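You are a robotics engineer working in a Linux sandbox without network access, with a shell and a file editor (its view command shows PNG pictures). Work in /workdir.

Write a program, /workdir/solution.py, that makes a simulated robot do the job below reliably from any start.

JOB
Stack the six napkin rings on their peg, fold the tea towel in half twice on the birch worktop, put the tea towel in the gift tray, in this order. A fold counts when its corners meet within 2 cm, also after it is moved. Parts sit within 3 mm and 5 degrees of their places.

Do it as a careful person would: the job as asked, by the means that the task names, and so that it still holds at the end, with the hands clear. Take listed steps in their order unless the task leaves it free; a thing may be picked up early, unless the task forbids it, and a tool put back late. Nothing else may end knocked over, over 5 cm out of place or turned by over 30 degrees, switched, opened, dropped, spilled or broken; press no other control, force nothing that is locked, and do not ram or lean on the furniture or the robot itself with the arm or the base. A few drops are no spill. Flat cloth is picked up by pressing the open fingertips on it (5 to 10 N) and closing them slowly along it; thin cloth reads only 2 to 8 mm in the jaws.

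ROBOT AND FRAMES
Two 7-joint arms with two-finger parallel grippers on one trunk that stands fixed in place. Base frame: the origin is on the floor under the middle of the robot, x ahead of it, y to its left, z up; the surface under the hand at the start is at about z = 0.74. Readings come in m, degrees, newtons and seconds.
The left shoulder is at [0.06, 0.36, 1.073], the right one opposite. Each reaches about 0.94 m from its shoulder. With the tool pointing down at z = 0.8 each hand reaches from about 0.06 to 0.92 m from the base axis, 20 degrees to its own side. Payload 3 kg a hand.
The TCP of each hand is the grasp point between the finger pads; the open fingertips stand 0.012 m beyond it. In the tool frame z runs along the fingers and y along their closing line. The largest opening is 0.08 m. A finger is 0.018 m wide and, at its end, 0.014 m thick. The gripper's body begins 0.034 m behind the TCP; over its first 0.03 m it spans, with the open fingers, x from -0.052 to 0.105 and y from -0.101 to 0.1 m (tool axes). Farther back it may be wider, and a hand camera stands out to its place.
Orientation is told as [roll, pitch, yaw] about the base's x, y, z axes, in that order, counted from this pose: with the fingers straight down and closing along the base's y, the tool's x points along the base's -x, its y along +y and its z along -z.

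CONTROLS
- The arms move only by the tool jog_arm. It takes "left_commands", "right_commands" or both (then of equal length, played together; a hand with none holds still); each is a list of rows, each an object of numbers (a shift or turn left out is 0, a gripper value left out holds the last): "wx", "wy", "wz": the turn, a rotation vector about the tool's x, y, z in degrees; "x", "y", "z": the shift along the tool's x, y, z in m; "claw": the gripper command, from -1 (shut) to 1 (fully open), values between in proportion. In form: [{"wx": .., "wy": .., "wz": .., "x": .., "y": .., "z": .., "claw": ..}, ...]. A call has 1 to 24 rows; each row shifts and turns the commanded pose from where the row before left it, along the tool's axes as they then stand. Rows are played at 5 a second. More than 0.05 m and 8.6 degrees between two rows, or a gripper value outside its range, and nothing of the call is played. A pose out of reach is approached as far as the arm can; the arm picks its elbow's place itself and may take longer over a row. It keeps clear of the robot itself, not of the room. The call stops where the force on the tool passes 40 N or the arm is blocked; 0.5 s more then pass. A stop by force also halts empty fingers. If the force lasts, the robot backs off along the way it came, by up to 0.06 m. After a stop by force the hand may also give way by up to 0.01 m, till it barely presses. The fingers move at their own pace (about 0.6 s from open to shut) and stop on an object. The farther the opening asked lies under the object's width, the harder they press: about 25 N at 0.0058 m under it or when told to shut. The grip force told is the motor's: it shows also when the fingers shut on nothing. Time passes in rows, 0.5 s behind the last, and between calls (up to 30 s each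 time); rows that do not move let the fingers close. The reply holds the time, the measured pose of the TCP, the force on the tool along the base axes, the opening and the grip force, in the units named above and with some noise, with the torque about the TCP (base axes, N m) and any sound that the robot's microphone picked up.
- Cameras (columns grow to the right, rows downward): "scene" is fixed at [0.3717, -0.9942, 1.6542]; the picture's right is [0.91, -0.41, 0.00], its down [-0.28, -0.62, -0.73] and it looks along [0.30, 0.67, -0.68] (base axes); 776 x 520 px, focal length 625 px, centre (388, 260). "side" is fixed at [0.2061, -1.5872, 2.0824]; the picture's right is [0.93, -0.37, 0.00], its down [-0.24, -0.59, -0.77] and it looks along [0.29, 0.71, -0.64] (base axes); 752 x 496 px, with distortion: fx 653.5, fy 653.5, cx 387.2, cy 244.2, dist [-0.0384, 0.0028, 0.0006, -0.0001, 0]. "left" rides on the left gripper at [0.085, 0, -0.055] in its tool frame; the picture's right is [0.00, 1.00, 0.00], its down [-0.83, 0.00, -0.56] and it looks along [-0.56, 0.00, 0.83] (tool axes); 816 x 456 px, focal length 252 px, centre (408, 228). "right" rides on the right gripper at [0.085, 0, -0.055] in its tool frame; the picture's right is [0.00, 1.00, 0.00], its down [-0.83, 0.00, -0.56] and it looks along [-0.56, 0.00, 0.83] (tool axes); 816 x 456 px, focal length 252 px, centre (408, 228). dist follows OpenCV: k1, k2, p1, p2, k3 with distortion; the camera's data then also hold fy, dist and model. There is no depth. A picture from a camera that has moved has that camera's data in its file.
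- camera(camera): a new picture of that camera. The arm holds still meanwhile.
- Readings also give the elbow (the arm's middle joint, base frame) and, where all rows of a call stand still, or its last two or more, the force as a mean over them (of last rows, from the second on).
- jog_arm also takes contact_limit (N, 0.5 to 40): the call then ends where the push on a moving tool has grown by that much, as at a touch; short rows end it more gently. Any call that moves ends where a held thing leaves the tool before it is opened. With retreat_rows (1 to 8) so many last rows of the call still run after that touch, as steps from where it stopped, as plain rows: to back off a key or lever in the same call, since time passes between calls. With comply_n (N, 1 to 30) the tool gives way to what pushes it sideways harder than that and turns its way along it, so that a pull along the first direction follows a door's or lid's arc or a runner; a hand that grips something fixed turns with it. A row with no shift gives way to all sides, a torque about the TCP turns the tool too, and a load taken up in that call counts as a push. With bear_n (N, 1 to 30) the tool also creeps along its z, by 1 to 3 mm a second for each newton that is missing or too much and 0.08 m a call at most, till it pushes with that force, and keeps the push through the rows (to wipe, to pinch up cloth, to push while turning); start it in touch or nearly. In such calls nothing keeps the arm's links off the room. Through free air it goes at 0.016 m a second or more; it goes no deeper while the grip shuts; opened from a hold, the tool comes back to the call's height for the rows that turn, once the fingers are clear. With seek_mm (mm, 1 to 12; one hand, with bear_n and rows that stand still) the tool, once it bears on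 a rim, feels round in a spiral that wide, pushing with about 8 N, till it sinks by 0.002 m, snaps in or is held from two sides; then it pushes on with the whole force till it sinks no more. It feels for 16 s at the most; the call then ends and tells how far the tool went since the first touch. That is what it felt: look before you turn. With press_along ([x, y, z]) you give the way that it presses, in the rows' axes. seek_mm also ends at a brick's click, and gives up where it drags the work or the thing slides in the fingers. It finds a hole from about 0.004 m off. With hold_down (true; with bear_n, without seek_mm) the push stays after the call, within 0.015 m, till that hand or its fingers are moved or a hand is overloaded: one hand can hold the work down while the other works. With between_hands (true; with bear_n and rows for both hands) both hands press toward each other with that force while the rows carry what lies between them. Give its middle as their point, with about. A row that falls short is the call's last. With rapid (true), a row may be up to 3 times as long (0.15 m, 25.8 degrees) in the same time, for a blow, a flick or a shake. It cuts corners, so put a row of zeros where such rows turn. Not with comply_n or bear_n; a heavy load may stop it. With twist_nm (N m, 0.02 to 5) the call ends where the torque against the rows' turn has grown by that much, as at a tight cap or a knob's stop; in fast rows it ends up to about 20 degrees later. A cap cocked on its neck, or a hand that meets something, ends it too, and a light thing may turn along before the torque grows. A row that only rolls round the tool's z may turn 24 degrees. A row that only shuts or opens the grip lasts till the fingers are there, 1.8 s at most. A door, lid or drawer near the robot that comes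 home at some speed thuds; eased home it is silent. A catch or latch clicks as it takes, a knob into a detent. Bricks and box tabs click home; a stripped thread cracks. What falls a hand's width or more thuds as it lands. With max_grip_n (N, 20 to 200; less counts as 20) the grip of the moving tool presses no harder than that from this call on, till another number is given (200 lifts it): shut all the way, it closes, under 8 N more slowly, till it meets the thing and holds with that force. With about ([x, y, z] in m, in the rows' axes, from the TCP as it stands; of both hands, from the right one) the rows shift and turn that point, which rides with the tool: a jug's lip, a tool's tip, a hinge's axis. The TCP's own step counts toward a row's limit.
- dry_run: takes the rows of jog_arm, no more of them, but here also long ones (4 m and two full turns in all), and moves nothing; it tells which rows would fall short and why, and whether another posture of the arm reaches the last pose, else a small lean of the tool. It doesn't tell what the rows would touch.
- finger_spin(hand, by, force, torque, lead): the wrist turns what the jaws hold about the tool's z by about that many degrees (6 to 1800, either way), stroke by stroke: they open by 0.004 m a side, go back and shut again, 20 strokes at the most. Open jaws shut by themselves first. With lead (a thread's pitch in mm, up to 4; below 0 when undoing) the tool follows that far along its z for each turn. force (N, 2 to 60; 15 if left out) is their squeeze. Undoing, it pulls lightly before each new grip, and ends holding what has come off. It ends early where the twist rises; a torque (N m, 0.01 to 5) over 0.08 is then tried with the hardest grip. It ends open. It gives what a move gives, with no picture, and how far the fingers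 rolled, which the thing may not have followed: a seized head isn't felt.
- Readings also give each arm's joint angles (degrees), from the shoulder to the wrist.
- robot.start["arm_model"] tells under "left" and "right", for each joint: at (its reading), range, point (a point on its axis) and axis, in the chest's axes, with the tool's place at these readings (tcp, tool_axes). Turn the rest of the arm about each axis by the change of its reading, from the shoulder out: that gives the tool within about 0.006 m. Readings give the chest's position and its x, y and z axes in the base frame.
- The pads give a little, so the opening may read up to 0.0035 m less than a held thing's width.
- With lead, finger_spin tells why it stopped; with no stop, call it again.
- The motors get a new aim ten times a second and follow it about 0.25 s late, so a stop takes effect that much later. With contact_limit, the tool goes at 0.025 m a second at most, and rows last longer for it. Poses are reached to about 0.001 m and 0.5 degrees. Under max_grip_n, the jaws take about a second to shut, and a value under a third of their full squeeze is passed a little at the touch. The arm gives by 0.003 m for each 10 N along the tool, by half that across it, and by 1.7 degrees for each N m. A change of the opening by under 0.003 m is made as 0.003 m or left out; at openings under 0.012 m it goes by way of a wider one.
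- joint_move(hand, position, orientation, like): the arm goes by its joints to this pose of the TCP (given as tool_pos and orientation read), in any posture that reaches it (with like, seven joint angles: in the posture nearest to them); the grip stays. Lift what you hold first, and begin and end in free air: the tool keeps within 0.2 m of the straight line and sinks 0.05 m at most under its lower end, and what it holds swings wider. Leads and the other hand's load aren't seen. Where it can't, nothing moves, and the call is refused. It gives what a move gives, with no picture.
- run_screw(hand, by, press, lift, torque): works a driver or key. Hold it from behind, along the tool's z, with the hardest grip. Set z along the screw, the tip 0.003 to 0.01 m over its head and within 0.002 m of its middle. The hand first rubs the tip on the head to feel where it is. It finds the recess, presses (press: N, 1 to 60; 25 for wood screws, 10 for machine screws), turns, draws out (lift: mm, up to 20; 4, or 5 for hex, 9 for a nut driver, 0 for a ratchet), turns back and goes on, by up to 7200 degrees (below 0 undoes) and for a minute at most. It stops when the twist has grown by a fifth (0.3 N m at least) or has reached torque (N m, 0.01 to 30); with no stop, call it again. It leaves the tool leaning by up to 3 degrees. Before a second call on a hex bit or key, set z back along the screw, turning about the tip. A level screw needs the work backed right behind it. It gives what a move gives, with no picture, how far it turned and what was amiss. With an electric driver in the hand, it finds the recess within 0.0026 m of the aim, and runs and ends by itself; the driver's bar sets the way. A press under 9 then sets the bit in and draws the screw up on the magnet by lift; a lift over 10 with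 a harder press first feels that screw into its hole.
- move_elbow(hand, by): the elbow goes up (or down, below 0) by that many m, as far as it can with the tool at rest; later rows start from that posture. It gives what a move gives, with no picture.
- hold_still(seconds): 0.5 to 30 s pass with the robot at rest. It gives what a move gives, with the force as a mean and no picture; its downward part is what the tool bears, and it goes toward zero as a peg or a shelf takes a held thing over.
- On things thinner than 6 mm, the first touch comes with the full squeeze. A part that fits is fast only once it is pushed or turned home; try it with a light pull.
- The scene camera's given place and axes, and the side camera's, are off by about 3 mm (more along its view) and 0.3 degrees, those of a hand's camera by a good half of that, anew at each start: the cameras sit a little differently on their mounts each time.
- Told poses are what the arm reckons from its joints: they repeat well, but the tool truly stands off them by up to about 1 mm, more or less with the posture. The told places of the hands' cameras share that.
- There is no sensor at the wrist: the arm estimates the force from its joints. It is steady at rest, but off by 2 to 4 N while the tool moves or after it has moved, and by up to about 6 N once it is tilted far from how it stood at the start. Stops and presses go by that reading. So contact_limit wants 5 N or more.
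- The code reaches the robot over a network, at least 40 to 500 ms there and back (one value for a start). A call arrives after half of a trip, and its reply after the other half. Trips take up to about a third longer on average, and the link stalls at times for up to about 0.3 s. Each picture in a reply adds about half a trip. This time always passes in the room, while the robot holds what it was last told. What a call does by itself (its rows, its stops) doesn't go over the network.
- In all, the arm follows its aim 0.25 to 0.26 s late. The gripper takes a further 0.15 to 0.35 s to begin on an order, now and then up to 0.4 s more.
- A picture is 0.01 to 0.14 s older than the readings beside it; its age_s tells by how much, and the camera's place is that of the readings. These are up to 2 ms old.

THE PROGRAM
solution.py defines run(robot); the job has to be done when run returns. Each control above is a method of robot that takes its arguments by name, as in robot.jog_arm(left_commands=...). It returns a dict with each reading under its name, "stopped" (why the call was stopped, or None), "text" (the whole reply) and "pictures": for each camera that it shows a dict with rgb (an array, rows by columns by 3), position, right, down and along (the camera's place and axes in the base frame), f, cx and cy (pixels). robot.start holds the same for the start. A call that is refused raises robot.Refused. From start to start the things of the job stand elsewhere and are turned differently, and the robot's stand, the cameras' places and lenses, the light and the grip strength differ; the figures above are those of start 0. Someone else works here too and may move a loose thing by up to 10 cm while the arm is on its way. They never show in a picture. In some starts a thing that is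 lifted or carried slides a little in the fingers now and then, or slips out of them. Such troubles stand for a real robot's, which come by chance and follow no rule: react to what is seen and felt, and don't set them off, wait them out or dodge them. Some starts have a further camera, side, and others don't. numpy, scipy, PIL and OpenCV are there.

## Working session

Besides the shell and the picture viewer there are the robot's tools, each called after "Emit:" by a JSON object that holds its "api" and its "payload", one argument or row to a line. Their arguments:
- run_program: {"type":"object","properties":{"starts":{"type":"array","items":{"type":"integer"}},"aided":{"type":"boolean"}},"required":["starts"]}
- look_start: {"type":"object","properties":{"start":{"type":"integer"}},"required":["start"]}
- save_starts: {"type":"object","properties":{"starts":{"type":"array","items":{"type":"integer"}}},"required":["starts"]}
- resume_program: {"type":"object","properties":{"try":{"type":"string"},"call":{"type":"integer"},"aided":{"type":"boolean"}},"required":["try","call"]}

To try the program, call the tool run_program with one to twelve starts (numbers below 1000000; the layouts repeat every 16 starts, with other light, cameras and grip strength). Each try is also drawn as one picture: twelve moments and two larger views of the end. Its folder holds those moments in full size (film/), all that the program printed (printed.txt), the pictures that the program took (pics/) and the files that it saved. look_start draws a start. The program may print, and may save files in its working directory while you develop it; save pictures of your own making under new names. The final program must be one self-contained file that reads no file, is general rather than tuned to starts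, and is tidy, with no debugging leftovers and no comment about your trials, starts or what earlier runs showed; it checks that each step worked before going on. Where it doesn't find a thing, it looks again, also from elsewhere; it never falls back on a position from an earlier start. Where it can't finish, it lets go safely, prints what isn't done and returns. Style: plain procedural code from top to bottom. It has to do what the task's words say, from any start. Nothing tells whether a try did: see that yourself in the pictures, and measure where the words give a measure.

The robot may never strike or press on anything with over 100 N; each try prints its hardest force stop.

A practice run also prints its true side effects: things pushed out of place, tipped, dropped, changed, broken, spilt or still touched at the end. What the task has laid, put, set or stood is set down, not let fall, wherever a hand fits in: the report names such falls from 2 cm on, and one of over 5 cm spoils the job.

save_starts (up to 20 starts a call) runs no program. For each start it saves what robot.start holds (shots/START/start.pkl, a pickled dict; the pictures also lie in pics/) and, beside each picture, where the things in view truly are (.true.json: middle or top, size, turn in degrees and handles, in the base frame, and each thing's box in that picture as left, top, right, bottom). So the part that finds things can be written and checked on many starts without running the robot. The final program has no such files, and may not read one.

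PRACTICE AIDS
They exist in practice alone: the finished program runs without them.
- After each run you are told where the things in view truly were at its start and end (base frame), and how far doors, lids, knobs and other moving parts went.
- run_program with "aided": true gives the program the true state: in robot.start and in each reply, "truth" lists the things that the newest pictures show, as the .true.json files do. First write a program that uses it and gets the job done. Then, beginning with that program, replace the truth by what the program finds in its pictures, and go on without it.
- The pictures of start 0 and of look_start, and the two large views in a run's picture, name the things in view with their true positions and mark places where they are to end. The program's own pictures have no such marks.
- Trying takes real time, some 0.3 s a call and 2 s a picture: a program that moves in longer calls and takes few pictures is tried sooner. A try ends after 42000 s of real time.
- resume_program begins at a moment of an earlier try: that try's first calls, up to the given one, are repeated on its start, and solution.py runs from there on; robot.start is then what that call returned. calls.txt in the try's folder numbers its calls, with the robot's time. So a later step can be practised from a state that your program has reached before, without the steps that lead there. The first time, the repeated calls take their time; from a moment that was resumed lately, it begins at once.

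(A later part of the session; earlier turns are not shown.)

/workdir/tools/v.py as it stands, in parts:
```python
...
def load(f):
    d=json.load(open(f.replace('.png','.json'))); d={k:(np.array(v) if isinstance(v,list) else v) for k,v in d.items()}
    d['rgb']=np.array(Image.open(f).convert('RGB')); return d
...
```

```bash
cd /workdir; cat src/c_flat.py; cat tools/ik.py tools/elb.py tools/show.sh tools/data.py
```

```text
# ---------------------------------------------------------------- finding the flat things

WORK_AREA = (0.2, -0.75), (1.0, 0.75)
CORNER_SIGNS = np.array([[-1, -1], [1, -1], [1, 1], [-1, 1]])       # near right, then anticlockwise


def birch_map(view):
    return (np.abs(view['red']) < 0.08) & (view['pale'] < 0.13) & (view['light'] > -0.4)


def board_map(view):
    return (view['pale'] > 0.2) & (view['light'] < 0.0) & (view['red'] < 0.15)


def cloth_map(view):
    """One for the white cloth and its stripes, falling to zero for the worktop."""
    return np.clip(np.maximum(view['pale'] / 0.28, view['red'] / 0.35), 0, 1)


def rim_map(view):
    """Where the picture is darker than its surroundings, as at the tray's walls."""
    closed = cv2.morphologyEx(np.minimum(view['light'], 0.1), cv2.MORPH_CLOSE, np.ones((41, 41), np.uint8))
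    return np.clip((closed - view['light']) / 0.35, 0, 1) * (view['pale'] < 0.15)


def from_above(views, grid, make_map, unseen, agreed=False):
    """A map at the places of a grid: its mean over the views that see the place, or the least of them."""
    values = []
    for view in views:
        pixels = project(view, grid)
        values.append(np.ma.array(sample(make_map(view).astype(np.float32), pixels), mask=~in_sight(view, pixels)))
    values = np.ma.stack(values)
    return (values.min(axis=0) if agreed else values.mean(axis=0)).filled(unseen).astype(np.float32)


def worktop_limits(views):
    """The x of the worktop's near edge and the y of its left edge, behind which the wall stands."""
    grid = plane_grid((0.1, 0.0), (0.8, 0.95), 0.005, TOP)
    birch = from_above(views, grid, birch_map, np.nan)
    known, birch = ~np.isnan(birch), np.nan_to_num(birch)
    limits = []
    for axis, inward in ((0, 1), (1, -1)):
        rise = (np.roll(birch, -2 * inward, axis) - np.roll(birch, 2 * inward, axis))
        rise *= np.roll(known, -2, axis) & np.roll(known, 2, axis)
        profile = ndimage.uniform_filter1d(rise.sum(axis=1 - axis), 4)[4:-4]
        strong = np.flatnonzero((profile == ndimage.maximum_filter1d(profile, 9)) & (profile > 0.6 * profile.max()))
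        if profile.max() < 15:
            return None
        limits.append(grid[0, 0, axis] + 0.005 * (4 + strong[::inward][0]) + 0.008 * inward)
    return limits


def match_rectangle(values, grid, size, yaws, bands, allowed=True):
    """Centre, yaw and score of the rectangle that fits a map best.

    Each band (inner margin, outer margin, weight) adds the map's mean between two outlines.
    """
    step = grid[1, 0, 0] - grid[0, 0, 0]
    half = int((np.hypot(*size) / 2 + 0.05) / step)
    offsets = np.moveaxis(np.mgrid[-half:half + 1, -half:half + 1], 0, -1) * step
    best = None, None, -np.inf
    for yaw in yaws:
        outside = (np.abs(offsets @ turn2(yaw)) - np.asarray(size) / 2).max(axis=-1)
        masks = [np.clip(0.5 + np.minimum(outside - inner, outer - outside) / step, 0, 1) for inner, outer, _ in bands]
        kernel = sum(band[2] * mask / mask.sum() for band, mask in zip(bands, masks))
        score = np.where(allowed, cv2.filter2D(values, -1, kernel, borderType=cv2.BORDER_CONSTANT), -np.inf)
        if score.max() > best[2]:
            best = grid[np.unravel_index(score.argmax(), score.shape)][:2], float(yaw), float(score.max())
    return best


def rectangle_corners(centre, yaw, size):
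    return centre + CORNER_SIGNS * size / 2 @ turn2(yaw).T


def find_board(views):
    """The corners of the ring board, or None."""
    grid = plane_grid(*WORK_AREA, 0.005, BOARD_TOP)
    values = from_above(views, grid, board_map, 0.0) - from_above(views, grid, birch_map, 0.0)
    centre, yaw, score = match_rectangle(values, grid, BOARD_SIZE, range(-90, 90, 5), [(-1, 0, 0.5), (0, 0.03, -0.5)])
    return rectangle_corners(centre, yaw, BOARD_SIZE) if score > 0.45 else None


def find_tray(views):
    """Centre of the tray and the yaw of its long side, or None."""
    grid = plane_grid(*WORK_AREA, 0.004, TOP + TRAY_HEIGHT / 2)
    bands = [(-0.01, 0.006, 1.0), (-0.05, -0.02, -1.0)]
    centre, yaw, score = match_rectangle(from_above(views, grid, rim_map, 0.0), grid, TRAY_SIZE, range(-90, 90, 2), bands)
    return (centre, yaw) if score > 0.25 else None


def inside(points, corners, margin):
    """Which points lie within a margin of a convex outline, whose corners run anticlockwise."""
    sides = unit(np.roll(corners, -1, axis=0) - corners)
    inward = sides[:, ::-1] * [-1, 1]
    return (points[..., :2] @ inward.T - (corners * inward).sum(axis=1) > -margin).all(axis=-1)


def cloth_from_above(views, grid, board, unseen):
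    """The cloth map without glare, which differs between views, and without the board, which is darker."""
    on_board = inside(grid, board, 0.02) * from_above(views, grid, board_map, 0.0)
    return from_above(views, grid, cloth_map, unseen, agreed=True) * (1 - on_board)


def cloth_outline(views, board, centre, yaw, size):
    """The outline of the cloth that lies about a rectangle, as points on the worktop."""
    reach = np.hypot(*size) / 2 + 0.05
    grid = plane_grid(centre - reach, centre + reach, 0.001, TOP + 0.002)
    near = inside(grid, rectangle_corners(centre, yaw, size), 0.04)
    cloth = cloth_from_above(views, grid, board, 0.0)
    mask = ndimage.binary_fill_holes((cloth > 0.55) & near).astype(np.uint8)
    contours = cv2.findContours(cv2.morphologyEx(mask, cv2.MORPH_OPEN, np.ones((3, 3), np.uint8)),
                                cv2.RETR_EXTERNAL, cv2.CHAIN_APPROX_NONE)[0]
    if not contours:
        return None
    columns, rows = max(contours, key=cv2.contourArea)[:, 0].T
    return grid[rows, columns, :2]


def outline_corners(points, yaw):
    """The four points of an outline that stand out farthest along the diagonals."""
    along = points @ turn2(yaw) @ CORNER_SIGNS.T
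    weights = np.exp((along - along.max(axis=0)) / 0.0007)
    return weights.T @ points / weights.sum(axis=0)[:, None] + 0.001 * CORNER_SIGNS @ turn2(yaw).T


def fit_rectangle(corners, size):
    """Centre and yaw of the rectangle through four corners, or the best three, and how far it misses them."""
    model = CORNER_SIGNS * size / 2
    fits = []
    for chosen in ([0, 1, 2, 3], *map(list, itertools.combinations(range(4), 3))):
        seen, own = corners[chosen], model[chosen]
        cross = (own - own.mean(axis=0)).T @ (seen - seen.mean(axis=0))
        yaw = np.degrees(np.arctan2(cross[0, 1] - cross[1, 0], np.trace(cross)))
        centre = seen.mean(axis=0) - turn2(yaw) @ own.mean(axis=0)
        fits.append((centre, yaw, np.linalg.norm(rectangle_corners(centre, yaw, size)[chosen] - seen, axis=1).max()))
    return fits[0] if fits[0][2] < 0.004 else min(fits, key=lambda fit: fit[2])


def find_cloth(views, board, size, heading):
    """A cloth of that size, turned within 45 degrees of a heading, or None.

    Gives its centre, yaw, outline and corners, and how far the corners miss the size.
    """
    grid = plane_grid(*WORK_AREA, 0.005, TOP + 0.002)
    values = 2 * cloth_from_above(views, grid, board, 0.5) - 1
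    centre, yaw, score = match_rectangle(values, grid, size, heading + np.arange(-45, 46, 3), [(-1, 0, 0.5), (0, 0.03, -0.5)],
                                         allowed=grid[..., 0] < 0.84)
    points = cloth_outline(views, board, centre, yaw, size) if score > 0.5 else None
    if points is None:
        return None
    corners = outline_corners(points, yaw)
    fitted_centre, fitted_yaw, miss = fit_rectangle(corners, size)
    if miss < 0.012:
        centre, yaw = fitted_centre, fitted_yaw
    else:
        corners = corners if miss < 0.03 else rectangle_corners(centre, yaw, size)
    return {'centre': centre, 'yaw': yaw, 'outline': points, 'corners': corners, 'miss': miss}


def bare_share(views, corners):
    """How much of what is seen well inside a cloth's corners shows the bare worktop."""
    grid = plane_grid(corners.min(axis=0), corners.max(axis=0), 0.003, TOP + 0.002)
    birch = from_above(views, grid, birch_map, np.nan)
    seen = inside(grid, corners, -0.02) & ~np.isnan(birch)
    bare = ndimage.binary_opening(seen & (np.nan_to_num(birch) > 0.4), np.ones((3, 3)))
    return bare.sum() / max(seen.sum(), 1)


from data import *
from scipy.optimize import least_squares
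from scipy.spatial.transform import Rotation as R
st=pickle.load(open('shots/0/start.pkl','rb'))
def fk(q,h='left'):
    M=st['arm_model'][h]; T=np.eye(4); E=None
    for i in range(7):
        if i==3: E=(T@[*M['point'][3],1])[:3]
        A=np.eye(4); A[:3,:3]=R.from_rotvec(np.array(M['axis'][i])*(q[i]-M['at'][i]),degrees=True).as_matrix(); p=np.array(M['point'][i]); A[:3,3]=p-A[:3,:3]@p; T=T@A
    c=np.array([0,0,1.073]); return (T@[*M['tcp'],1])[:3]+c,T[:3,:3]@np.array(M['tool_axes']).T,E+c
def ik(p,ey,q0,h='left'):
    def f(q):
        t,A,E=fk(q,h); return [*(t-p[:3]),*R.from_matrix(A.T@S.axes_of(p)).as_rotvec(),*( [E[1]-ey] if ey is not None else [q[2]/100])]
    r=least_squares(f,q0); return np.round(r.x),fk(r.x,h)[2],r.cost
if __name__=='__main__':
  for s in range(32):
    z=pickle.load(open(f'shots/{s}/start.pkl','rb')); print(np.round(z['chest position'],3),np.round(z['left_tool_pos'],2),np.round(z['left_elbow'],2),np.round(z['left_joint angles']),np.round(z['right_tool_pos'],2),np.round(z['right_joint angles'])[:3]) if s<16 else 0
  p=S.pose((.66,.3,1.0))
  for ey in (None,.25,.2,.15): print(ey,ik(p,ey,[30,20,-20,110,0,50,0]))
  print(ik(S.pose((.66,-.3,1.0)),None,[0,20,0,110,0,50,0],'right'))
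import pickle,sys,numpy as np
L=pickle.load(open(f'runs/{sys.argv[1]}/log.pkl','rb')); h=sys.argv[2]; k=int(sys.argv[3])
i=0
for n,name,kw,r in L:
    if h+'_tool_pos' in r:
        i+=1
        if i%k==0 or r['stopped']: print(n,np.round(r[h+'_tool_pos'],2).tolist(),np.round(r[h+'_orientation']).astype(int).tolist(),'E',np.round(r[h+'_elbow'],2).tolist(),np.round(r[h+'_joint angles']).astype(int).tolist(),(r['stopped'] or '')[:30])
#!/bin/sh
for d in /workdir/runs/$1_*; do echo == ${d##*_start}; grep -E "${2:-CFG|pinch2|hang2|REL|STOP|PAIR|Error|GiveUp:}" $d/dbg.txt | sed -E 's/^\[[0-9]+ t=[0-9]+\] +//; s/ d \[[^]]*\]//; s/,//g' | cut -c1-${3:-140}; done
import sys,pickle,glob,json; sys.path.insert(0,'tools'); sys.path.insert(0,'.')
import numpy as np, cv2, v as V
from PIL import Image
import importlib.util,types
S=types.ModuleType('S'); exec(''.join(open(f).read() for f in sorted(glob.glob('/workdir/src/[a-z]_*.py'))),S.__dict__)
np.set_printoptions(suppress=True,precision=4,linewidth=200)
def views(run):
    """list of (call number, hand, view, truth, reading)"""
    L=pickle.load(open(f'runs/{run}/log.pkl','rb')); files=[f for f in sorted(glob.glob(f'runs/{run}/pics/*.png'),key=lambda f:int(f.split('/')[-1].split('_')[0])) if not f.split('/')[-1].startswith('000')]
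    cams=[l for l in L if l[1]=='camera']; files=files[len(files)-len(cams):]
    out=[]; last=None; mount={'left':[],'right':[]}; k=0
    for n,name,kw,r in L:
        if 'left_tool_pos' in r: last=r
        if name=='camera':
            f=files[k]; k+=1; h=kw['camera']
            if h not in mount: continue
            p=V.load(f); p['file']=f
            class R:
                def camera(self,camera): return {'pictures':{camera:p}}
            out.append((n,h,S.look({'robot':R(),'now':last,'mount':mount},h),r.get('truth'),last))
    return out
def sheet(ims,cols,out):
    h=max(i.shape[0] for i in ims); w=max(i.shape[1] for i in ims); M=np.zeros((h*((len(ims)+cols-1)//cols),w*cols,3),np.uint8)
    for i,im in enumerate(ims): M[i//cols*h:i//cols*h+im.shape[0],i%cols*w:i%cols*w+im.shape[1]]=im
    Image.fromarray(M).save(out)
def draw(view,c,a,circ,size=380,span=.07,txt=''):
    o,d=S.outline(view,c,a,circ); px=S.project(view,c+o); m=px.mean(0); k=size/(span*view['f']/((c-view['position'])@view['along']))
    M=np.array([[k,0,size/2-k*m[0]],[0,k,size/2-k*m[1]]])
    im=cv2.warpAffine(view['rgb'],M,(size,size),flags=cv2.INTER_CUBIC)
    for u in px: cv2.circle(im,tuple(int(round(x)) for x in M@[*u,1]),1,(0,255,0),-1)
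    cv2.putText(im,txt,(4,14),0,.45,(0,0,255),1)
    return im
```

```bash
cd /workdir; cat src/b_vision.py
```

```text
# ---------------------------------------------------------------- pictures

def colour_maps(log_rgb, reference):
    """Redness, paleness (bluer than the reference) and lightness, all zero for the reference."""
    r, g, b = np.moveaxis(log_rgb - reference, -1, 0)
    return (r - g) + 0.7 * (b - g), (b - g) - 0.7 * (r - g), g


def make_view(picture):
    """A hand camera's picture with colour maps that are balanced on the birch of the worktop."""
    view = dict(picture)
    log_rgb = np.log(cv2.GaussianBlur(picture['rgb'].astype(np.float32), (0, 0), 0.8) + 8.0)
    palm = np.median(log_rgb[-8:, 200:-200].reshape(-1, 3), axis=0)
    coarse = log_rgb[:PALM_ROW:4, ::4].reshape(-1, 3)
    red, pale, light = colour_maps(coarse, palm)
    birch = (np.abs(red + 0.07) < 0.1) & (pale < -0.16) & (light > -0.3)
    reference = np.median(coarse[birch], axis=0) if birch.sum() > 100 else palm + [0.25, 0.16, -0.06]
    view['red'], view['pale'], view['light'] = colour_maps(log_rgb, reference.astype(np.float32))
    return view


def mount_error(picture):
    """How far a hand camera sits off its told place, in its own axes, from where it sees the open pads."""
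    grey = cv2.GaussianBlur(picture['rgb'].astype(np.float32).max(axis=2), (0, 0), 0.7)
    middle = np.array([picture['cx'], picture['cy']])
    pads = []
    for side in (-1, 1):
        u, v = np.round(middle + picture['f'] * PAD_SEEN[:2] * [side, 1] / PAD_SEEN[2]).astype(int)
        window = grey[v - 55:v + 55, u - 50:u + 50]
        black = np.median(window[45:65, 42:58])
        finger = np.median(grey[v + 25:v + 35, u + side * 38 - 4:u + side * 38 + 4])
        dark = cv2.morphologyEx((window < black + 0.4 * (finger - black)).astype(np.uint8), cv2.MORPH_OPEN,
                                cv2.getStructuringElement(cv2.MORPH_ELLIPSE, (11, 11)))
        labels = ndimage.label(dark)[0]
        blob = ndimage.binary_fill_holes(labels == labels[55, 50])
        if not (dark[55, 50] and 1700 < blob.sum() < 3000):
            return None
        pads.append(np.array(ndimage.center_of_mass(blob))[::-1] + [u - 49.5, v - 54.5] - middle)
    scale = 2 * PAD_SEEN[0] / (pads[1][0] - pads[0][0])
    return PAD_SEEN * [0, 1, 1] - scale * np.array([*(pads[0] + pads[1]) / 2, picture['f']])


def project(view, points):
    """Pixel places of points; those behind the camera land far outside the picture."""
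    rays = np.asarray(points, float) - view['position']
    depth = np.maximum(rays @ view['along'], 1e-4)
    x, y = rays @ view['right'] / depth, rays @ view['down'] / depth
    if 'dist' in view:
        k1, k2, p1, p2, k3 = view['dist']
        r2 = np.minimum(x * x + y * y, 4.0)
        radial = 1 + r2 * (k1 + r2 * (k2 + r2 * k3))
        x, y = (x * radial + 2 * p1 * x * y + p2 * (r2 + 2 * x * x),
                y * radial + 2 * p2 * x * y + p1 * (r2 + 2 * y * y))
    return np.stack([view['cx'] + view['f'] * x, view['cy'] + view.get('fy', view['f']) * y], axis=-1) - 0.5


def sample(image, pixels):
    return ndimage.map_coordinates(image, [pixels[..., 1], pixels[..., 0]], order=1, mode='nearest')


def in_sight(view, pixels):
    """Which pixels lie in the picture and are not hidden by the camera's own hand."""
    u, v = pixels[..., 0], pixels[..., 1]
    aside = np.abs(u - view['cx'])
    pad = 2600 * view['opening'] / 2
    finger = (v > 288) & (aside > pad - 18 + 0.4 * np.maximum(v - 365, 0)) & (aside < pad + 48 + 1.1 * (v - 288))
    return (u > 2) & (u < view['rgb'].shape[1] - 3) & (v > 2) & (v < PALM_ROW) & ~finger


def plane_grid(low, high, step, z):
    xs, ys = np.arange(low[0], high[0], step), np.arange(low[1], high[1], step)
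    return with_height(np.stack(np.meshgrid(xs, ys, indexing='ij'), axis=-1), z)


def top_view(view, grid, *names):
    """The named maps at the places of a grid, and which places the camera sees."""
    pixels = project(view, grid)
    return [sample(view[name], pixels) for name in names] + [in_sight(view, pixels)]


# ---------------------------------------------------------------- fitting turned bodies

def outline(view, centre, axis, circles):
    """Points on a turned body's outline as seen in a view, and points just off the body beside them."""
    frame = swing(UP, axis)
    eye = (view['position'] - centre) @ frame
    angles = np.radians(np.arange(0, 360, 6))
    spokes = np.stack([np.cos(angles), np.sin(angles)], axis=-1)
    points, beside = [], []
    for radius, height, side in circles:
        others = circles[circles[:, 2] == side]
        stretch = (others[:, 1] - eye[2]) / (height - eye[2])
        crossing = eye[:2] + stretch[:, None, None] * (radius * spokes - eye[:2])
        margin = side * (np.linalg.norm(crossing, axis=-1) - others[:, :1])
        free = spokes[(margin > -1e-6).all(axis=0)]
        points.append(with_height(radius * free, height))
        beside.append(np.stack([with_height(free * side, 0.0), with_height(free[:, ::-1] * [-1, 1], 0.0)], axis=1))
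    return np.concatenate(points) @ frame.T, np.concatenate(beside) @ frame.T


def outline_pixels(view, centre, offsets, directions):
    """Pixel places of outline points and the outward normals there."""
    pixels = project(view, centre + offsets)
    outward, along = (project(view, centre + offsets + 1e-4 * directions[:, k]) - pixels for k in (0, 1))
    normals = unit(along[:, ::-1] * [-1, 1] + 1e-12)
    return pixels, normals * np.sign((normals * outward).sum(axis=1, keepdims=True))


def ring_edge(view, inner, outer):
    return np.maximum(np.minimum(sample(view['red'], inner), 0.5) - np.minimum(sample(view['red'], outer), 0.5), 0) / 0.15


def peg_edge(view, inner, outer):
    light = sample(view['light'], inner) - sample(view['light'], outer)
    pale = sample(view['pale'], inner) - sample(view['pale'], outer)
    return np.hypot(light, 2.0 * np.minimum(pale, 0)) / 0.1


def fit_body(views, circles, edge, centre, axis, slack, tilt_slack, reach):
    """Fit a turned body's outline to the edges in some views.

    The fit starts from centre and axis and is held to them within slack (per axis) and tilt_slack;
    reach is how far off the start may be. Returns centre, axis and the share of the outline found.
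    """
    start, start_axis = np.array(centre, float), np.array(axis, float)
    centre, axis, swell = start.copy(), start_axis.copy(), 0.0
    hold = 1.0 / np.array([*slack, *np.radians([tilt_slack] * 2), 0.5])
    found = 0.0
    for shrink in (1.0, 1.0, 0.7, 0.7, 0.5, 0.35, 0.25, 0.2, 0.15, 0.1, 0.1):
        frame = swing(UP, axis)
        rows, gaps, hits = [np.diag(hold)], [hold * [*(start - centre), *(start_axis @ frame[:, :2]), -swell]], []
        for view in views:
            offsets, directions = outline(view, centre, axis, circles)
            pixels, normals = outline_pixels(view, centre, offsets, directions)
            usable = in_sight(view, pixels)
            if usable.sum() < 10:
                continue
            offsets, pixels, normals = offsets[usable], pixels[usable], normals[usable]
            spread = max(1.2, shrink * reach * view['f'] / ((centre - view['position']) @ view['along']))
            steps = np.linspace(-2.5, 2.5, 51) * spread
            line = pixels[:, None] + (swell + steps)[None, :, None] * normals[:, None]
            strength = edge(view, line - normals[:, None], line + normals[:, None])
            best = np.argmax(strength * np.exp(-0.5 * (steps / (1.5 * spread)) ** 2), axis=1)
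            gap, sure = steps[best], np.minimum(strength[np.arange(len(best)), best], 1.0)
            moves = [np.broadcast_to(e, offsets.shape) for e in np.eye(3)]
            moves += [np.cross(np.cross(axis, frame[:, k]), offsets) for k in (0, 1)]
            slopes = [((project(view, centre + offsets + 1e-4 * m) - pixels) * normals).sum(axis=1) / 1e-4 for m in moves]
            weight = 0.5 * sure / np.sqrt(spread * (1 + (gap / (0.6 * spread)) ** 2))
            rows.append(np.stack(slopes + [np.ones(len(gap))], axis=1) * weight[:, None])
            gaps.append(gap * weight)
            hits.append((sure > 0.5) & (np.abs(gap) < 1.5))
        if not hits:
            return centre, axis, 0.0
        step = np.linalg.lstsq(np.concatenate(rows), np.concatenate(gaps), rcond=None)[0]
        centre, axis, swell = centre + step[:3], unit(axis + frame[:, :2] @ step[3:5]), swell + step[5]
        found = np.concatenate(hits).mean()
    return centre, axis, found


# ---------------------------------------------------------------- finding rings and peg

def peaks(score, grid, spacing, floor, count):
    """The places of the highest local peaks of a score."""
    is_peak = (score == ndimage.maximum_filter(score, spacing)) & (score > floor)
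    order = np.argsort(-score[is_peak])[:count]
    return grid[is_peak][order]


def fit_lying_ring(views, place, axes, reach=0.003):
    """The best fit of a ring near a place on the worktop, tried from several first tilts."""
    fits = [fit_body(views, RING, ring_edge, with_height(place, TOP + 0.017), axis, (0.02, 0.02, 0.003), 25, reach)
            for axis in axes]
    return max(fits, key=lambda fit: fit[2])


def find_rings(views, low, high):
    """Centre, axis and quality of the rings that lie between two corners, the surest first."""
    step = 0.002
    grid = plane_grid(low, high, step, TOP + 0.018)
    radius = np.hypot(*np.mgrid[-19:20, -19:20]) * step
    band, around = (radius > 0.016) & (radius < 0.025), (radius > 0.031) & (radius < 0.038)
    score = np.zeros(grid.shape[:2])
    for view in views:
        red, seen = top_view(view, grid, 'red')
        red = np.clip(red / 0.45, 0, 1) * seen
        score = np.maximum(score, cv2.filter2D(red, -1, band / band.sum() - 0.7 * around / around.sum()))
    tilts = [UP] + [unit(np.array([x, y, 2.7])) for x, y in ((1, 0), (-1, 0), (0, 1), (0, -1))]
    fits = [fit_lying_ring(views, place, tilts) for place in peaks(score, grid, 15, 0.3, 12)]
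    rings = []
    for ring in sorted(fits, key=lambda fit: -fit[2]):
        if ring[2] > 0.5 and all(np.linalg.norm(ring[0] - other[0]) > 0.03 for other in rings):
            rings.append(ring)
    return rings


def fit_held_ring(view, centre, axis, hand_axes):
    """The ring between the fingers; if it is not where it is expected, where it may have slid to."""
    best = fit_body([view], RING, ring_edge, centre, axis, (0.005, 0.005, 0.005), 15, 0.002)
    for ahead, aside, tilt in itertools.product((0.0, 0.007), (0.0, -0.007, 0.007), (0, -25, 25)):
        if best[2] > 0.8:
            break
        turn = Rotation.from_rotvec(tilt * hand_axes[:, 1], degrees=True)
        fit = fit_body([view], RING, ring_edge, centre + hand_axes @ [aside, 0, ahead], turn.apply(axis),
                       (0.005, 0.005, 0.005), 15, 0.002)
        best = max(best, fit, key=lambda one: one[2])
    return best


def peg_places(view, low, high, stacked):
    """Places between two corners at which the peg's outline matches the picture, the best first."""
    grid = plane_grid(low, high, 0.003, BOARD_TOP)
    toward = unit(view['position'][:2] - grid[..., :2])
    across = toward[..., ::-1] * [-1, 1]
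    spots = [(FOOT_RADIUS, 0.0, a) for a in (-60, -30, 0, 30, 60)] + [(FOOT_RADIUS, 0.012, a) for a in (-120, -90, 90, 120)]
    spots += [(SHAFT_RADIUS, h, a) for h in (0.07, 0.085, 0.1, 0.112, 0.124) for a in (-90, 90)
              if h > FOOT_HEIGHT + stacked * RING_HEIGHT] + [(0.0125, 0.134, a) for a in (140, 180, 220)]
    score = np.zeros(grid.shape[:2])
    for radius, height, angle in spots:
        spoke = with_height(np.cos(np.radians(angle)) * toward + np.sin(np.radians(angle)) * across, 0.0)
        inner, outer = (project(view, grid + (radius + d) * spoke + height * UP) for d in (-0.003, 0.003))
        wooden = (sample(view['pale'], inner) < 0.12) & (sample(view['red'], inner) < 0.2)
        score += np.minimum(peg_edge(view, inner, outer) / 1.5, 1.0) * wooden * in_sight(view, inner)
    return peaks(score / len(spots), grid, 9, 0.3, 4)


def fit_peg(views, foot, axis, stacked, reach):
    """Foot, axis and quality of the peg with some rings already on it."""
    bare = (PEG[:, 0] == FOOT_RADIUS) | (PEG[:, 1] > FOOT_HEIGHT + stacked * RING_HEIGHT)
    return fit_body(views, PEG[bare], peg_edge, with_height(foot, BOARD_TOP), axis, (0.02, 0.02, 0.0015), 1.5, reach)


def find_peg(views, low, high, stacked):
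    """Foot and axis of the peg, or None."""
    fits = [fit_peg(views, place, UP, stacked, 0.003) for view in views for place in peg_places(view, low, high, stacked)]
    best = max(fits, key=lambda fit: fit[2], default=None)
    return best[:2] if best and best[2] > 0.7 else None


def count_stacked(view, peg):
    """How many rings sit on the peg: the levels, from the foot up, at which the shaft is hidden by red."""
    foot, axis = peg
    toward = unit(view['position'][:2] - foot[:2])
    spokes = with_height([turn2(angle) @ toward for angle in range(-60, 61, 10)], 0.0)
    for level in range(RING_COUNT):
        heights = FOOT_HEIGHT + RING_HEIGHT * (level + np.array([0.45, 0.6, 0.75]))
        pixels = project(view, foot + SHAFT_RADIUS * spokes + heights[:, None, None] * axis)
        if np.mean(sample(view['red'], pixels) > 0.2) < 0.5:
            return level
    return RING_COUNT
```

```bash
cd /workdir; python3 -c "
import pickle,numpy as np
st=pickle.load(open('shots/0/start.pkl','rb'))
M=st['arm_model']['left']
for k,v in M.items(): print(k,v)
"; python3 tools/elb.py 026_start801 left 1 | head -70
```

```text
at [3.51, -34.53, 2.92, 143.18, 1.75, 71.34, 5.39]
range [[-164.0, 164.0], [-99.0, 99.0], [-164.0, 164.0], [6.0, 174.0], [-164.0, 164.0], [-33.0, 179.0], [-209.0, 119.0]]
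point [[0.06, 0.36, 0.0], [0.06, 0.36, 0.0], [-0.1188, 0.371, 0.2603], [-0.0513, 0.3626, 0.307], [0.3369, 0.3237, 0.2622], [0.3369, 0.3237, 0.2622], [0.4245, 0.3154, 0.1552]]
axis [[0.0, 0.0, -1.0], [0.0613, 0.9981, 0.0], [0.5658, -0.0347, -0.8238], [0.1031, 0.9943, 0.0289], [-0.9432, 0.0885, 0.3202], [0.0934, 0.9956, -0.0001], [0.0003, 0.0001, 1.0]]
slides [False, False, False, False, False, False, False]
tcp [0.4245, 0.3154, 0.0552]
tool_axes [[-1.0, -0.0005, 0.0003], [-0.0005, 1.0, -0.0001], [-0.0003, -0.0001, -1.0]]
1 [0.42, 0.32, 1.13] [0, 0, 0] E [-0.06, 0.36, 1.38] [3, -36, 2, 144, 1, 72, 4] 
2 [0.66, 0.3, 1.0] [0, 0, 0] E [0.21, 0.35, 1.36] [3, 14, 3, 112, -1, 55, 6] 
3 [0.66, 0.3, 1.0] [0, 0, 0] E [0.21, 0.35, 1.36] [3, 13, 3, 112, -1, 55, 6] 
4 [0.5, 0.29, 1.08] [0, 0, 0] E [0.04, 0.36, 1.4] [7, -19, 2, 137, 1, 61, 8] 
7 [0.42, 0.29, 1.08] [0, 0, 0] E [-0.04, 0.37, 1.38] [8, -32, 3, 149, 2, 64, 10] 
10 [0.42, 0.29, 1.08] [0, 0, 0] E [-0.04, 0.37, 1.38] [8, -32, 3, 149, 2, 64, 10] 
12 [0.6, 0.18, 1.08] [0, 0, 0] E [0.15, 0.33, 1.39] [10, 3, 8, 114, 0, 63, 18] 
15 [0.59, 0.31, 0.95] [0, 0, 0] E [0.17, 0.35, 1.38] [4, 6, 2, 130, 0, 44, 6] 
17 [0.57, 0.31, 0.91] [0, 0, 0] E [0.19, 0.35, 1.37] [4, 9, 2, 134, -1, 37, 7] 
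18 [0.57, 0.3, 0.86] [0, 0, 0] E [0.22, 0.35, 1.36] [4, 14, 2, 135, -1, 31, 7] 
19 [0.57, 0.3, 0.86] [0, 0, 0] E [0.22, 0.35, 1.36] [4, 14, 2, 135, -1, 31, 7] 
20 [0.57, 0.3, 0.87] [0, 0, 0] E [0.21, 0.35, 1.36] [4, 14, 2, 135, -1, 32, 7] 
21 [0.57, 0.3, 0.87] [0, 0, 0] E [0.21, 0.35, 1.36] [4, 14, 2, 135, -1, 32, 7] 
23 [0.57, 0.3, 0.87] [0, 0, 0] E [0.21, 0.35, 1.36] [4, 14, 2, 135, -1, 32, 7] 
24 [0.57, 0.3, 0.87] [0, 0, 0] E [0.21, 0.35, 1.36] [4, 14, 2, 135, -1, 32, 7] 
25 [0.57, 0.3, 0.87] [0, 0, 0] E [0.21, 0.35, 1.36] [4, 14, 2, 135, -1, 32, 7] 
26 [0.57, 0.3, 0.87] [0, 0, 0] E [0.21, 0.35, 1.36] [4, 14, 2, 135, -1, 32, 7] 
27 [0.57, 0.3, 0.87] [0, 0, 0] E [0.21, 0.35, 1.36] [4, 14, 2, 135, -1, 32, 7] 
28 [0.57, 0.3, 0.86] [0, 0, 0] E [0.22, 0.35, 1.36] [4, 14, 2, 135, -1, 31, 7] 
29 [0.57, 0.3, 0.86] [0, 0, 0] E [0.22, 0.35, 1.36] [4, 14, 2, 135, -1, 30, 7] 
30 [0.57, 0.3, 0.95] [0, 0, 0] E [0.17, 0.35, 1.38] [4, 4, 2, 133, 0, 42, 6] 
31 [0.57, 0.3, 0.95] [0, 0, 0] E [0.17, 0.35, 1.38] [4, 4, 2, 133, 0, 42, 6] 
32 [0.6, 0.09, 1.08] [0, 0, 0] E [0.18, 0.31, 1.37] [15, 8, 13, 107, -2, 65, 28] 
35 [0.6, 0.09, 1.08] [0, 0, 0] E [0.18, 0.31, 1.37] [15, 9, 13, 106, -2, 65, 28] 
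36 [0.66, 0.3, 1.0] [0, 0, 0] E [0.21, 0.35, 1.36] [2, 13, 4, 112, -1, 55, 6] 
37 [0.66, 0.3, 1.0] [0, 0, 0] E [0.21, 0.23, 1.33] [64, 29, -65, 110, 30, 61, -14] 
38 [0.38, 0.38, 1.0] [0, 7, 0] E [-0.01, 0.18, 1.34] [129, 45, -132, 158, 32, 68, -31] 
40 [0.53, 0.3, 1.0] [0, 0, 0] E [0.09, 0.23, 1.37] [112, 24, -107, 136, 28, 55, -14] 
43 [0.57, 0.39, 0.96] [-3, -3, -80] E [0.16, 0.43, 1.38] [103, -12, -106, 132, -11, 48, -76] stopped in row 12 (left hand):
44 [0.38, 0.38, 1.0] [0, 8, 0] E [0.01, 0.13, 1.3] [119, 53, -124, 156, 40, 75, -38] 
46 [0.53, 0.3, 1.0] [0, 0, 0] E [0.09, 0.15, 1.32] [103, 41, -102, 135, 45, 65, -26] 
49 [0.57, 0.4, 0.83] [-2, -5, -100] E [0.25, 0.25, 1.31] [46, 32, -50, 129, 45, 42, -137] 
51 [0.57, 0.4, 0.79] [2, -6, -100] E [0.27, 0.26, 1.3] [39, 35, -40, 130, 56, 35, -146] 
52 [0.57, 0.39, 0.76] [2, -7, -100] E [0.28, 0.25, 1.28] [38, 38, -38, 128, 60, 34, -148] 
53 [0.57, 0.39, 0.76] [2, -7, -100] E [0.28, 0.25, 1.28] [38, 38, -38, 128, 60, 35, -148] 
54 [0.57, 0.42, 0.95] [2, -6, -100] E [0.17, 0.32, 1.38] [61, 11, -69, 133, 24, 46, -125] 
55 [0.59, 0.31, 0.95] [0, 0, 0] E [0.16, 0.18, 1.33] [84, 34, -82, 127, 43, 56, -24] 
57 [0.57, 0.31, 0.92] [-1, 13, 0] E [0.2, 0.18, 1.31] [73, 38, -72, 121, 41, 68, -23] 
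59 [0.57, 0.3, 0.86] [-1, 12, 0] E [0.22, 0.17, 1.28] [68, 42, -65, 122, 47, 62, -26] 
60 [0.57, 0.3, 0.86] [-1, 12, 0] E [0.22, 0.17, 1.28] [68, 42, -65, 122, 47, 62, -26] 
61 [0.57, 0.31, 0.93] [-2, 13, 0] E [0.19, 0.18, 1.32] [74, 36, -75, 121, 39, 69, -22] 
62 [0.52, 0.31, 0.95] [0, 0, 0] E [0.11, 0.18, 1.34] [102, 33, -95, 139, 42, 53, -24] 
65 [0.51, 0.19, 0.82] [4, 25, -79] E [0.13, 0.11, 1.28] [90, 43, -60, 131, 24, 42, -67] 
67 [0.51, 0.21, 0.78] [3, 25, -90] E [0.15, 0.11, 1.27] [84, 44, -53, 134, 24, 31, -76] 
68 [0.51, 0.22, 0.76] [3, 25, -89] E [0.16, 0.11, 1.25] [82, 46, -50, 134, 26, 29, -77] 
69 [0.51, 0.22, 0.76] [3, 25, -89] E [0.16, 0.11, 1.25] [82, 46, -50, 134, 26, 29, -77] 
70 [0.5, 0.13, 0.95] [3, 25, -90] E [0.07, 0.16, 1.33] [110, 33, -79, 129, 12, 56, -67] 
71 [0.58, 0.31, 0.95] [0, 0, 0] E [0.16, 0.18, 1.33] [84, 34, -82, 128, 42, 55, -23] 
73 [0.57, 0.3, 0.92] [2, 6, 0] E [0.18, 0.17, 1.31] [80, 38, -76, 126, 42, 59, -22] 
75 [0.57, 0.31, 0.86] [2, 6, 0] E [0.2, 0.16, 1.29] [73, 42, -67, 127, 48, 54, -26] 
76 [0.57, 0.31, 0.86] [2, 6, 0] E [0.2, 0.16, 1.29] [73, 42, -67, 127, 48, 54, -26] 
77 [0.57, 0.3, 0.94] [3, 7, 0] E [0.17, 0.17, 1.32] [82, 37, -79, 126, 39, 61, -21] 
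78 [0.52, 0.31, 0.95] [0, 0, 0] E [0.11, 0.18, 1.34] [101, 33, -95, 139, 42, 53, -24] 
81 [0.44, 0.25, 0.83] [1, -10, 70] E [0.03, 0.07, 1.22] [113, 59, -78, 150, 75, 50, 44] 
83 [0.44, 0.26, 0.79] [1, 0, 70] E [0.09, 0.07, 1.23] [101, 56, -70, 148, 85, 52, 31] 
84 [0.44, 0.26, 0.76] [1, 0, 70] E [0.1, 0.07, 1.22] [98, 57, -66, 146, 88, 50, 29] 
85 [0.44, 0.26, 0.76] [0, 0, 70] E [0.1, 0.07, 1.22] [98, 57, -66, 147, 88, 50, 29] 
86 [0.44, 0.26, 0.95] [0, 0, 70] E [0.0, 0.11, 1.27] [120, 55, -104, 150, 60, 66, 42] 
87 [0.58, 0.31, 0.95] [0, 0, 0] E [0.16, 0.18, 1.33] [84, 35, -82, 128, 43, 56, -24] 
89 [0.57, 0.3, 0.91] [0, 2, 0] E [0.17, 0.17, 1.32] [81, 36, -77, 130, 47, 53, -26] 
91 [0.57, 0.31, 0.86] [0, 2, 0] E [0.2, 0.16, 1.3] [74, 40, -67, 130, 53, 48, -30] 
92 [0.57, 0.31, 0.86] [0, 2, 0] E [0.2, 0.16, 1.3] [74, 40, -67, 130, 53, 48, -30] 
93 [0.57, 0.31, 0.93] [0, 2, 0] E [0.16, 0.18, 1.32] [84, 35, -81, 130, 44, 55, -25] 
94 [0.52, 0.31, 0.95] [0, 0, 0] E [0.11, 0.18, 1.34] [101, 33, -95, 139, 43, 53, -25] 
97 [0.4, 0.36, 0.83] [-1, -7, -60] E [0.14, 0.35, 1.39] [116, 1, -111, 166, 36, 13, -90] 
99 [0.41, 0.34, 0.83] [-2, 3, -50] E [0.14, 0.25, 1.37] [92, 17, -79, 160, 41, 26, -76] 
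101 [0.41, 0.35, 0.78] [-3, 1, -50] E [0.19, 0.24, 1.35] [64, 22, -49, 157, 60, 21, -91] 
102 [0.41, 0.35, 0.76] [-3, 1, -50] E [0.21, 0.23, 1.33] [59, 26, -42, 155, 67, 20, -97] 
103 [0.41, 0.35, 0.76] [-3, 1, -50] E [0.21, 0.23, 1.33] [59, 25, -42, 155, 67, 20, -97] 
104 [0.42, 0.35, 0.95] [-3, 1, -50] E [0.03, 0.19, 1.35] [126, 36, -121, 158, 40, 54, -79] 
```

```bash
cd /workdir; ls runs/026_start801; head -c 1500 runs/026_start801/calls.txt; python3 - <<'E'
import pickle
L=pickle.load(open('runs/026_start801/log.pkl','rb'))
print(L[42][3]['text'])
print(L[41][3]['text'])
E
```

```text
calls.txt
dbg.txt
film
film.png
log.pkl
pics
printed.txt
solution.py
1 2.2 s jog_arm
2 4.9 s jog_arm
3 6.6 s joint_move
4 9.5 s jog_arm
5 9.6 s camera
6 9.8 s camera
7 12.7 s jog_arm
8 12.8 s camera
9 13.0 s camera
10 17.8 s jog_arm
11 17.9 s camera
12 21.6 s jog_arm
13 21.7 s camera
14 21.9 s camera
15 24.6 s jog_arm
16 24.6 s camera
17 26.3 s jog_arm
18 28.8 s jog_arm
19 30.5 s jog_arm
20 31.5 s jog_arm
21 36.1 s jog_arm
22 36.2 s camera
23 37.4 s jog_arm
24 39.3 s jog_arm
25 41.1 s jog_arm
26 43.7 s jog_arm
27 44.9 s jog_arm
28 46.1 s jog_arm
29 47.2 s jog_arm
30 49.2 s jog_arm
31 50.4 s jog_arm
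32 54.7 s jog_arm
33 54.8 s camera
34 55.0 s camera
35 57.1 s jog_arm
36 58.9 s jog_arm
37 61.8 s joint_move
38 63.9 s jog_arm
39 64.0 s camera
40 65.7 s jog_arm
41 65.8 s camera
42 69.6 s dry_run
43 72.5 s jog_arm
44 75.5 s jog_arm
45 75.5 s camera
46 77.3 s jog_arm
47 77.4 s camera
48 80.8 s dry_run
49 85.4 s jog_arm
50 85.5 s camera
51 87.2 s jog_arm
52 88.7 s jog_arm
53 90.4 s jog_arm
54 92.3 s jog_arm
55 95.5 s jog_arm
56 95.6 s camera
57 97.1 s jog_arm
58 97.2 s camera
59 100.4 s jog_arm
60 101.6 s jog_arm
61 103.0 s jog_arm
62 104.5 s jog_arm
63 104.5 s camera
64 105.0 s dry_run
65 108.5 s jog_arm
66 108.6 s camera
67 110.6 s jog_arm
68 112.0 s jog_arm
69 113.8 s jog_arm
70 116.1 s jog_arm
71 119.1 s jog_arm
72 119.2 s camera
73 120.5 s jog_arm
74 120.6 s camera
75 123.9 s jog_arm
76 125.1 s jog_arm
77 126.5 s jog_arm
78 128.0 s jog_arm
79 128.1 s camera
80 128.5 s dry_run
81 131.7 s jog_arm
82 131.8 s camera
83 133.8 s jog_arm
84 135.2 s jogt: 72.5
left_tool_pos: [0.5694, 0.3856, 0.9592]
left_orientation: [-2.8, -3.0, -80.2]
left_force: [-0.1, -1.4, -0.2]
left_ft_torque: [0.19, -0.26, 0.08]
left_width: 0.064
left_grip_force: 0.0
left_joint angles: [103.4, -12.1, -106.5, 131.5, -11.2, 48.0, -75.7]
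left_elbow: [0.1581, 0.428, 1.377]
right_tool_pos: [0.4803, -0.3504, 1.0792]
right_orientation: [0.1, 0.2, 0.2]
right_force: [-0.7, -0.9, -0.3]
right_ft_torque: [0.18, -0.24, -0.04]
right_width: 0.08
right_grip_force: 0.0
right_joint angles: [0.8, -22.3, 0.5, 140.7, 0.3, 61.9, 1.0]
right_elbow: [0.0158, -0.3599, 1.397]
left joints allow a turn about the tool's z of: [160.0, -200.0]
the left forearm leant on something, up to 56 N
chest position: [0.0002, -0.0007, 1.0729]
chest axes: [[1.0, 0.0, -0.0001], [0.0, 1.0, 0.0005], [0.0001, -0.0005, 1.0]]
stops so far: 1
stopped in row 12 (left hand): the arm was blocked (forearm on something outside); the commanded pose is now the measured one
every row is in reach
```

```bash
cd /workdir; cat > tools/armsim.py <<'E'
import pickle,sys,numpy as np
from scipy.spatial.transform import Rotation as R
st=pickle.load(open('/workdir/shots/0/start.pkl','rb'))
MOD={h:{k:np.array(v,float) for k,v in st['arm_model'][h].items() if k!='slides'} for h in('left','right')}
C=np.array([0,0,1.073])
def rot(a,t):
    K=np.array([[0,-a[2],a[1]],[a[2],0,-a[0]],[-a[1],a[0],0]]); return np.eye(3)+np.sin(t)*K+(1-np.cos(t))*K@K
def fk(q,h='left'):
    M=MOD[h]; A=np.eye(3); t=np.zeros(3); P=[];X=[]
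    for i in range(7):
        a=M['axis'][i]/np.linalg.norm(M['axis'][i]); p=M['point'][i]
        P.append(A@p+t+C); X.append(A@a)
        Q=rot(a,np.radians(q[i]-M['at'][i])); t=A@(p-Q@p)+t; A=A@Q
    tcp=A@M['tcp']+t+C; P=np.array(P);X=np.array(X)
    J=np.vstack([np.cross(X,tcp-P).T,X.T])
    return tcp,A@M['tool_axes'].T,P,J,X
FD=np.diag([-1.,1,-1])
def tool(r,h): return np.array(r[h+'_tool_pos']),R.from_euler('xyz',r[h+'_orientation'],degrees=True).as_matrix()@FD
def follow(q,p1,A1,h='left',n=None,W=None):
    q=np.array(q,float); p0,A0=fk(q,h)[:2]; rv=R.from_matrix(A1@A0.T).as_rotvec()
    n=n or int(max(np.linalg.norm(p1-p0)/.008,np.linalg.norm(rv)/.03))+2
    W=np.ones(7) if W is None else W
    Q=[]
    for s in list(np.linspace(0,1,n+1)[1:])+[1,1]:
        p,A,P,J,X=fk(q,h)
        e=np.r_[p0+s*(p1-p0)-p,R.from_matrix(R.from_rotvec(s*rv).as_matrix()@A0@A.T).as_rotvec()]
        JW=J*W
        q=q+np.degrees(W*(JW.T@np.linalg.solve(JW@JW.T+1e-6*np.eye(6),e))); Q.append(q)
    return q,np.array(Q)
if __name__=='__main__':
    np.set_printoptions(suppress=True,precision=2,linewidth=200)
    L=pickle.load(open(f'/workdir/runs/{sys.argv[1]}/log.pkl','rb')); h='left'; last=None
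    for n,name,kw,r in L[:int(sys.argv[2])]:
        if h+'_tool_pos' not in r: continue
        if last is not None and name=='jog_arm' and np.abs(np.array(r[h+'_joint angles'])-last[h+'_joint angles']).max()>10:
            q,Q=follow(last[h+'_joint angles'],*tool(r,h))
            print(n,np.round(r[h+'_tool_pos'],2),np.round(r[h+'_orientation']),'true',np.round(r[h+'_joint angles']),'sim',np.round(q),'Ey %.3f %.3f'%(r[h+'_elbow'][1],fk(q)[2][3][1]))
        last=r
E
python3 tools/armsim.py 026_start801 130
```

```text
2 [0.66 0.3  1.  ] [0. 0. 0.] true [  3.  14.   3. 112.  -1.  55.   6.] sim [  3.  13.   3. 112.  -1.  55.   6.] Ey 0.348 0.348
4 [0.5  0.29 1.08] [0. 0. 0.] true [  7. -19.   2. 137.   1.  61.   8.] sim [  4. -19.   4. 137.   2.  61.   8.] Ey 0.360 0.355
7 [0.42 0.29 1.08] [0. 0. 0.] true [  8. -32.   3. 149.   2.  64.  10.] sim [  8. -32.   3. 149.   2.  64.  10.] Ey 0.370 0.370
12 [0.6  0.18 1.08] [-0. -0.  0.] true [ 10.   3.   8. 114.  -0.  63.  18.] sim [ 10.   3.   8. 114.  -0.  63.  18.] Ey 0.332 0.332
15 [0.59 0.31 0.95] [-0. -0.  0.] true [  4.   6.   2. 130.  -0.  44.   6.] sim [  4.   6.   2. 130.  -0.  44.   6.] Ey 0.349 0.350
30 [0.57 0.3  0.95] [ 0. -0. -0.] true [  4.   4.   2. 133.  -0.  42.   6.] sim [  4.   4.   2. 133.  -0.  42.   6.] Ey 0.349 0.349
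32 [0.6  0.09 1.08] [ 0. -0. -0.] true [ 15.   8.  13. 107.  -2.  65.  28.] sim [ 16.   9.  12. 107.  -2.  65.  28.] Ey 0.310 0.310
36 [0.66 0.3  1.  ] [-0. -0.  0.] true [  2.  13.   4. 112.  -1.  55.   6.] sim [  2.  13.   4. 112.  -1.  55.   7.] Ey 0.349 0.349
38 [0.38 0.38 1.  ] [-0.  7. -0.] true [ 129.   45. -132.  158.   32.   68.  -31.] sim [ 130.   44. -133.  158.   31.   68.  -30.] Ey 0.179 0.184
40 [0.53 0.3  1.  ] [0. 0. 0.] true [ 112.   24. -107.  136.   28.   55.  -14.] sim [ 112.   25. -107.  136.   29.   55.  -14.] Ey 0.230 0.228
43 [0.57 0.39 0.96] [ -3.  -3. -80.] true [ 103.  -12. -106.  132.  -11.   48.  -76.] sim [ 106.  -11. -109.  132.   -9.   48.  -77.] Ey 0.428 0.421
44 [0.38 0.38 1.  ] [-0.  8.  0.] true [ 119.   53. -124.  156.   40.   75.  -38.] sim [ 120.   53. -125.  156.   40.   74.  -37.] Ey 0.130 0.133
46 [0.53 0.3  1.  ] [0. 0. 0.] true [ 103.   41. -102.  135.   45.   65.  -26.] sim [ 103.   42. -102.  135.   46.   65.  -26.] Ey 0.151 0.149
49 [0.57 0.4  0.83] [  -2.   -5. -100.] true [  46.   32.  -50.  129.   45.   42. -137.] sim [  46.   32.  -50.  129.   45.   42. -137.] Ey 0.251 0.250
51 [0.57 0.4  0.79] [   2.   -6. -100.] true [  39.   35.  -40.  130.   56.   35. -146.] sim [  40.   35.  -41.  130.   57.   35. -146.] Ey 0.255 0.253
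54 [0.57 0.42 0.95] [   2.   -6. -100.] true [  61.   11.  -69.  133.   24.   46. -125.] sim [  61.   11.  -69.  133.   24.   46. -125.] Ey 0.319 0.319
55 [0.59 0.31 0.95] [ 0.  0. -0.] true [ 84.  34. -82. 127.  43.  56. -24.] sim [ 84.  34. -82. 127.  42.  55. -24.] Ey 0.181 0.183
57 [0.57 0.31 0.92] [-1. 13.  0.] true [ 73.  38. -72. 121.  41.  68. -23.] sim [ 72.  38. -72. 121.  41.  68. -23.] Ey 0.178 0.179
62 [0.52 0.31 0.95] [ 0.  0. -0.] true [102.  33. -95. 139.  42.  53. -24.] sim [102.  32. -95. 139.  42.  53. -24.] Ey 0.182 0.184
65 [0.51 0.19 0.82] [  4.  25. -79.] true [ 90.  43. -60. 131.  24.  42. -67.] sim [ 90.  42. -60. 131.  22.  42. -65.] Ey 0.114 0.118
67 [0.51 0.21 0.78] [  3.  25. -90.] true [ 84.  44. -53. 134.  24.  31. -76.] sim [ 85.  45. -53. 134.  25.  32. -76.] Ey 0.112 0.110
70 [0.5  0.13 0.95] [  3.  25. -90.] true [110.  33. -79. 129.  12.  56. -67.] sim [111.  33. -79. 129.  12.  56. -67.] Ey 0.158 0.157
71 [0.58 0.31 0.95] [ 0. -0.  0.] true [ 84.  34. -82. 128.  42.  55. -23.] sim [ 85.  36. -83. 128.  44.  56. -24.] Ey 0.183 0.176
77 [0.57 0.3  0.94] [3. 7. 0.] true [ 82.  37. -79. 126.  39.  61. -21.] sim [ 82.  37. -79. 126.  39.  61. -21.] Ey 0.172 0.172
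78 [0.52 0.31 0.95] [0. 0. 0.] true [101.  33. -95. 139.  42.  53. -24.] sim [102.  33. -95. 139.  42.  53. -24.] Ey 0.182 0.182
81 [0.44 0.25 0.83] [  1. -10.  70.] true [113.  59. -78. 150.  75.  50.  44.] sim [111.  52. -76. 151.  70.  45.  45.] Ey 0.071 0.086
83 [0.44 0.26 0.79] [ 1.  0. 70.] true [101.  56. -70. 148.  85.  52.  31.] sim [101.  55. -70. 148.  85.  51.  31.] Ey 0.074 0.075
86 [0.44 0.26 0.95] [ 0.  0. 70.] true [ 120.   55. -104.  150.   60.   66.   42.] sim [ 120.   55. -104.  150.   60.   67.   42.] Ey 0.108 0.107
87 [0.58 0.31 0.95] [ 0.  0. -0.] true [ 84.  35. -82. 128.  43.  56. -24.] sim [ 84.  35. -82. 127.  43.  56. -24.] Ey 0.179 0.178
93 [0.57 0.31 0.93] [-0.  2.  0.] true [ 84.  35. -81. 130.  44.  55. -25.] sim [ 84.  35. -81. 130.  44.  55. -25.] Ey 0.176 0.178
94 [0.52 0.31 0.95] [-0.  0.  0.] true [101.  33. -95. 139.  43.  53. -25.] sim [101.  34. -95. 139.  44.  54. -25.] Ey 0.181 0.178
97 [0.4  0.36 0.83] [ -1.  -7. -60.] true [ 116.    1. -111.  166.   36.   13.  -90.] sim [105.   2. -99. 166.  39.  14. -92.] Ey 0.346 0.341
99 [0.41 0.34 0.83] [ -2.   3. -50.] true [ 92.  17. -79. 160.  41.  26. -76.] sim [ 114.   -3. -113.  163.  -11.   20.  -39.] Ey 0.248 0.374
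101 [0.41 0.35 0.78] [ -3.   1. -50.] true [ 64.  22. -49. 157.  60.  21. -91.] sim [ 65.  22. -49. 157.  60.  21. -92.] Ey 0.236 0.235
104 [0.42 0.35 0.95] [ -3.   1. -50.] true [ 126.   36. -121.  158.   40.   54.  -79.] sim [ 128.   35. -122.  158.   38.   53.  -77.] Ey 0.195 0.203
105 [0.58 0.31 0.95] [-0. -0.  0.] true [ 85.  33. -82. 128.  42.  55. -23.] sim [ 85.  35. -83. 128.  43.  56. -24.] Ey 0.187 0.180
111 [0.57 0.31 0.93] [-3.  3.  0.] true [ 82.  32. -79. 130.  43.  56. -25.] sim [ 82.  32. -79. 130.  43.  56. -25.] Ey 0.192 0.192
112 [0.52 0.31 0.95] [-0. -0.  0.] true [102.  31. -96. 140.  42.  52. -23.] sim [102.  32. -96. 139.  42.  52. -24.] Ey 0.189 0.186
115 [0.31 0.36 0.82] [ -0.  29. -80.] true [121.  33. -84. 174.  28.  26. -76.] sim [121.  30. -86. 174.  20.  25. -71.] Ey 0.164 0.178
119 [0.32 0.39 0.79] [ -3.  17. -42.] true [ 82.  21. -67. 168.  35.  25. -63.] sim [ 82.  21. -67. 169.  36.  25. -63.] Ey 0.229 0.229
120 [0.31 0.39 0.77] [ -3.  17. -41.] true [ 69.  23. -53. 168.  41.  21. -66.] sim [ 70.  23. -53. 168.  41.  21. -66.] Ey 0.225 0.225
122 [0.36 0.36 0.95] [ -3.  18. -41.] true [ 128.   43. -120.  159.   29.   65.  -62.] sim [ 128.   42. -120.  159.   28.   65.  -62.] Ey 0.171 0.172
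123 [0.58 0.3  0.95] [-0.  0. -0.] true [ 84.  31. -81. 128.  40.  54. -22.] sim [ 84.  32. -81. 128.  41.  54. -22.] Ey 0.195 0.190
125 [0.58 0.31 0.92] [ 9. 31.  2.] true [ 61.  46. -64. 104.  29.  89. -17.] sim [ 61.  46. -64. 104.  29.  89. -17.] Ey 0.175 0.174
130 [0.52 0.31 0.95] [ 0.  0. -0.] true [102.  29. -96. 140.  38.  51. -21.] sim [102.  30. -96. 139.  39.  51. -22.] Ey 0.202 0.197
```

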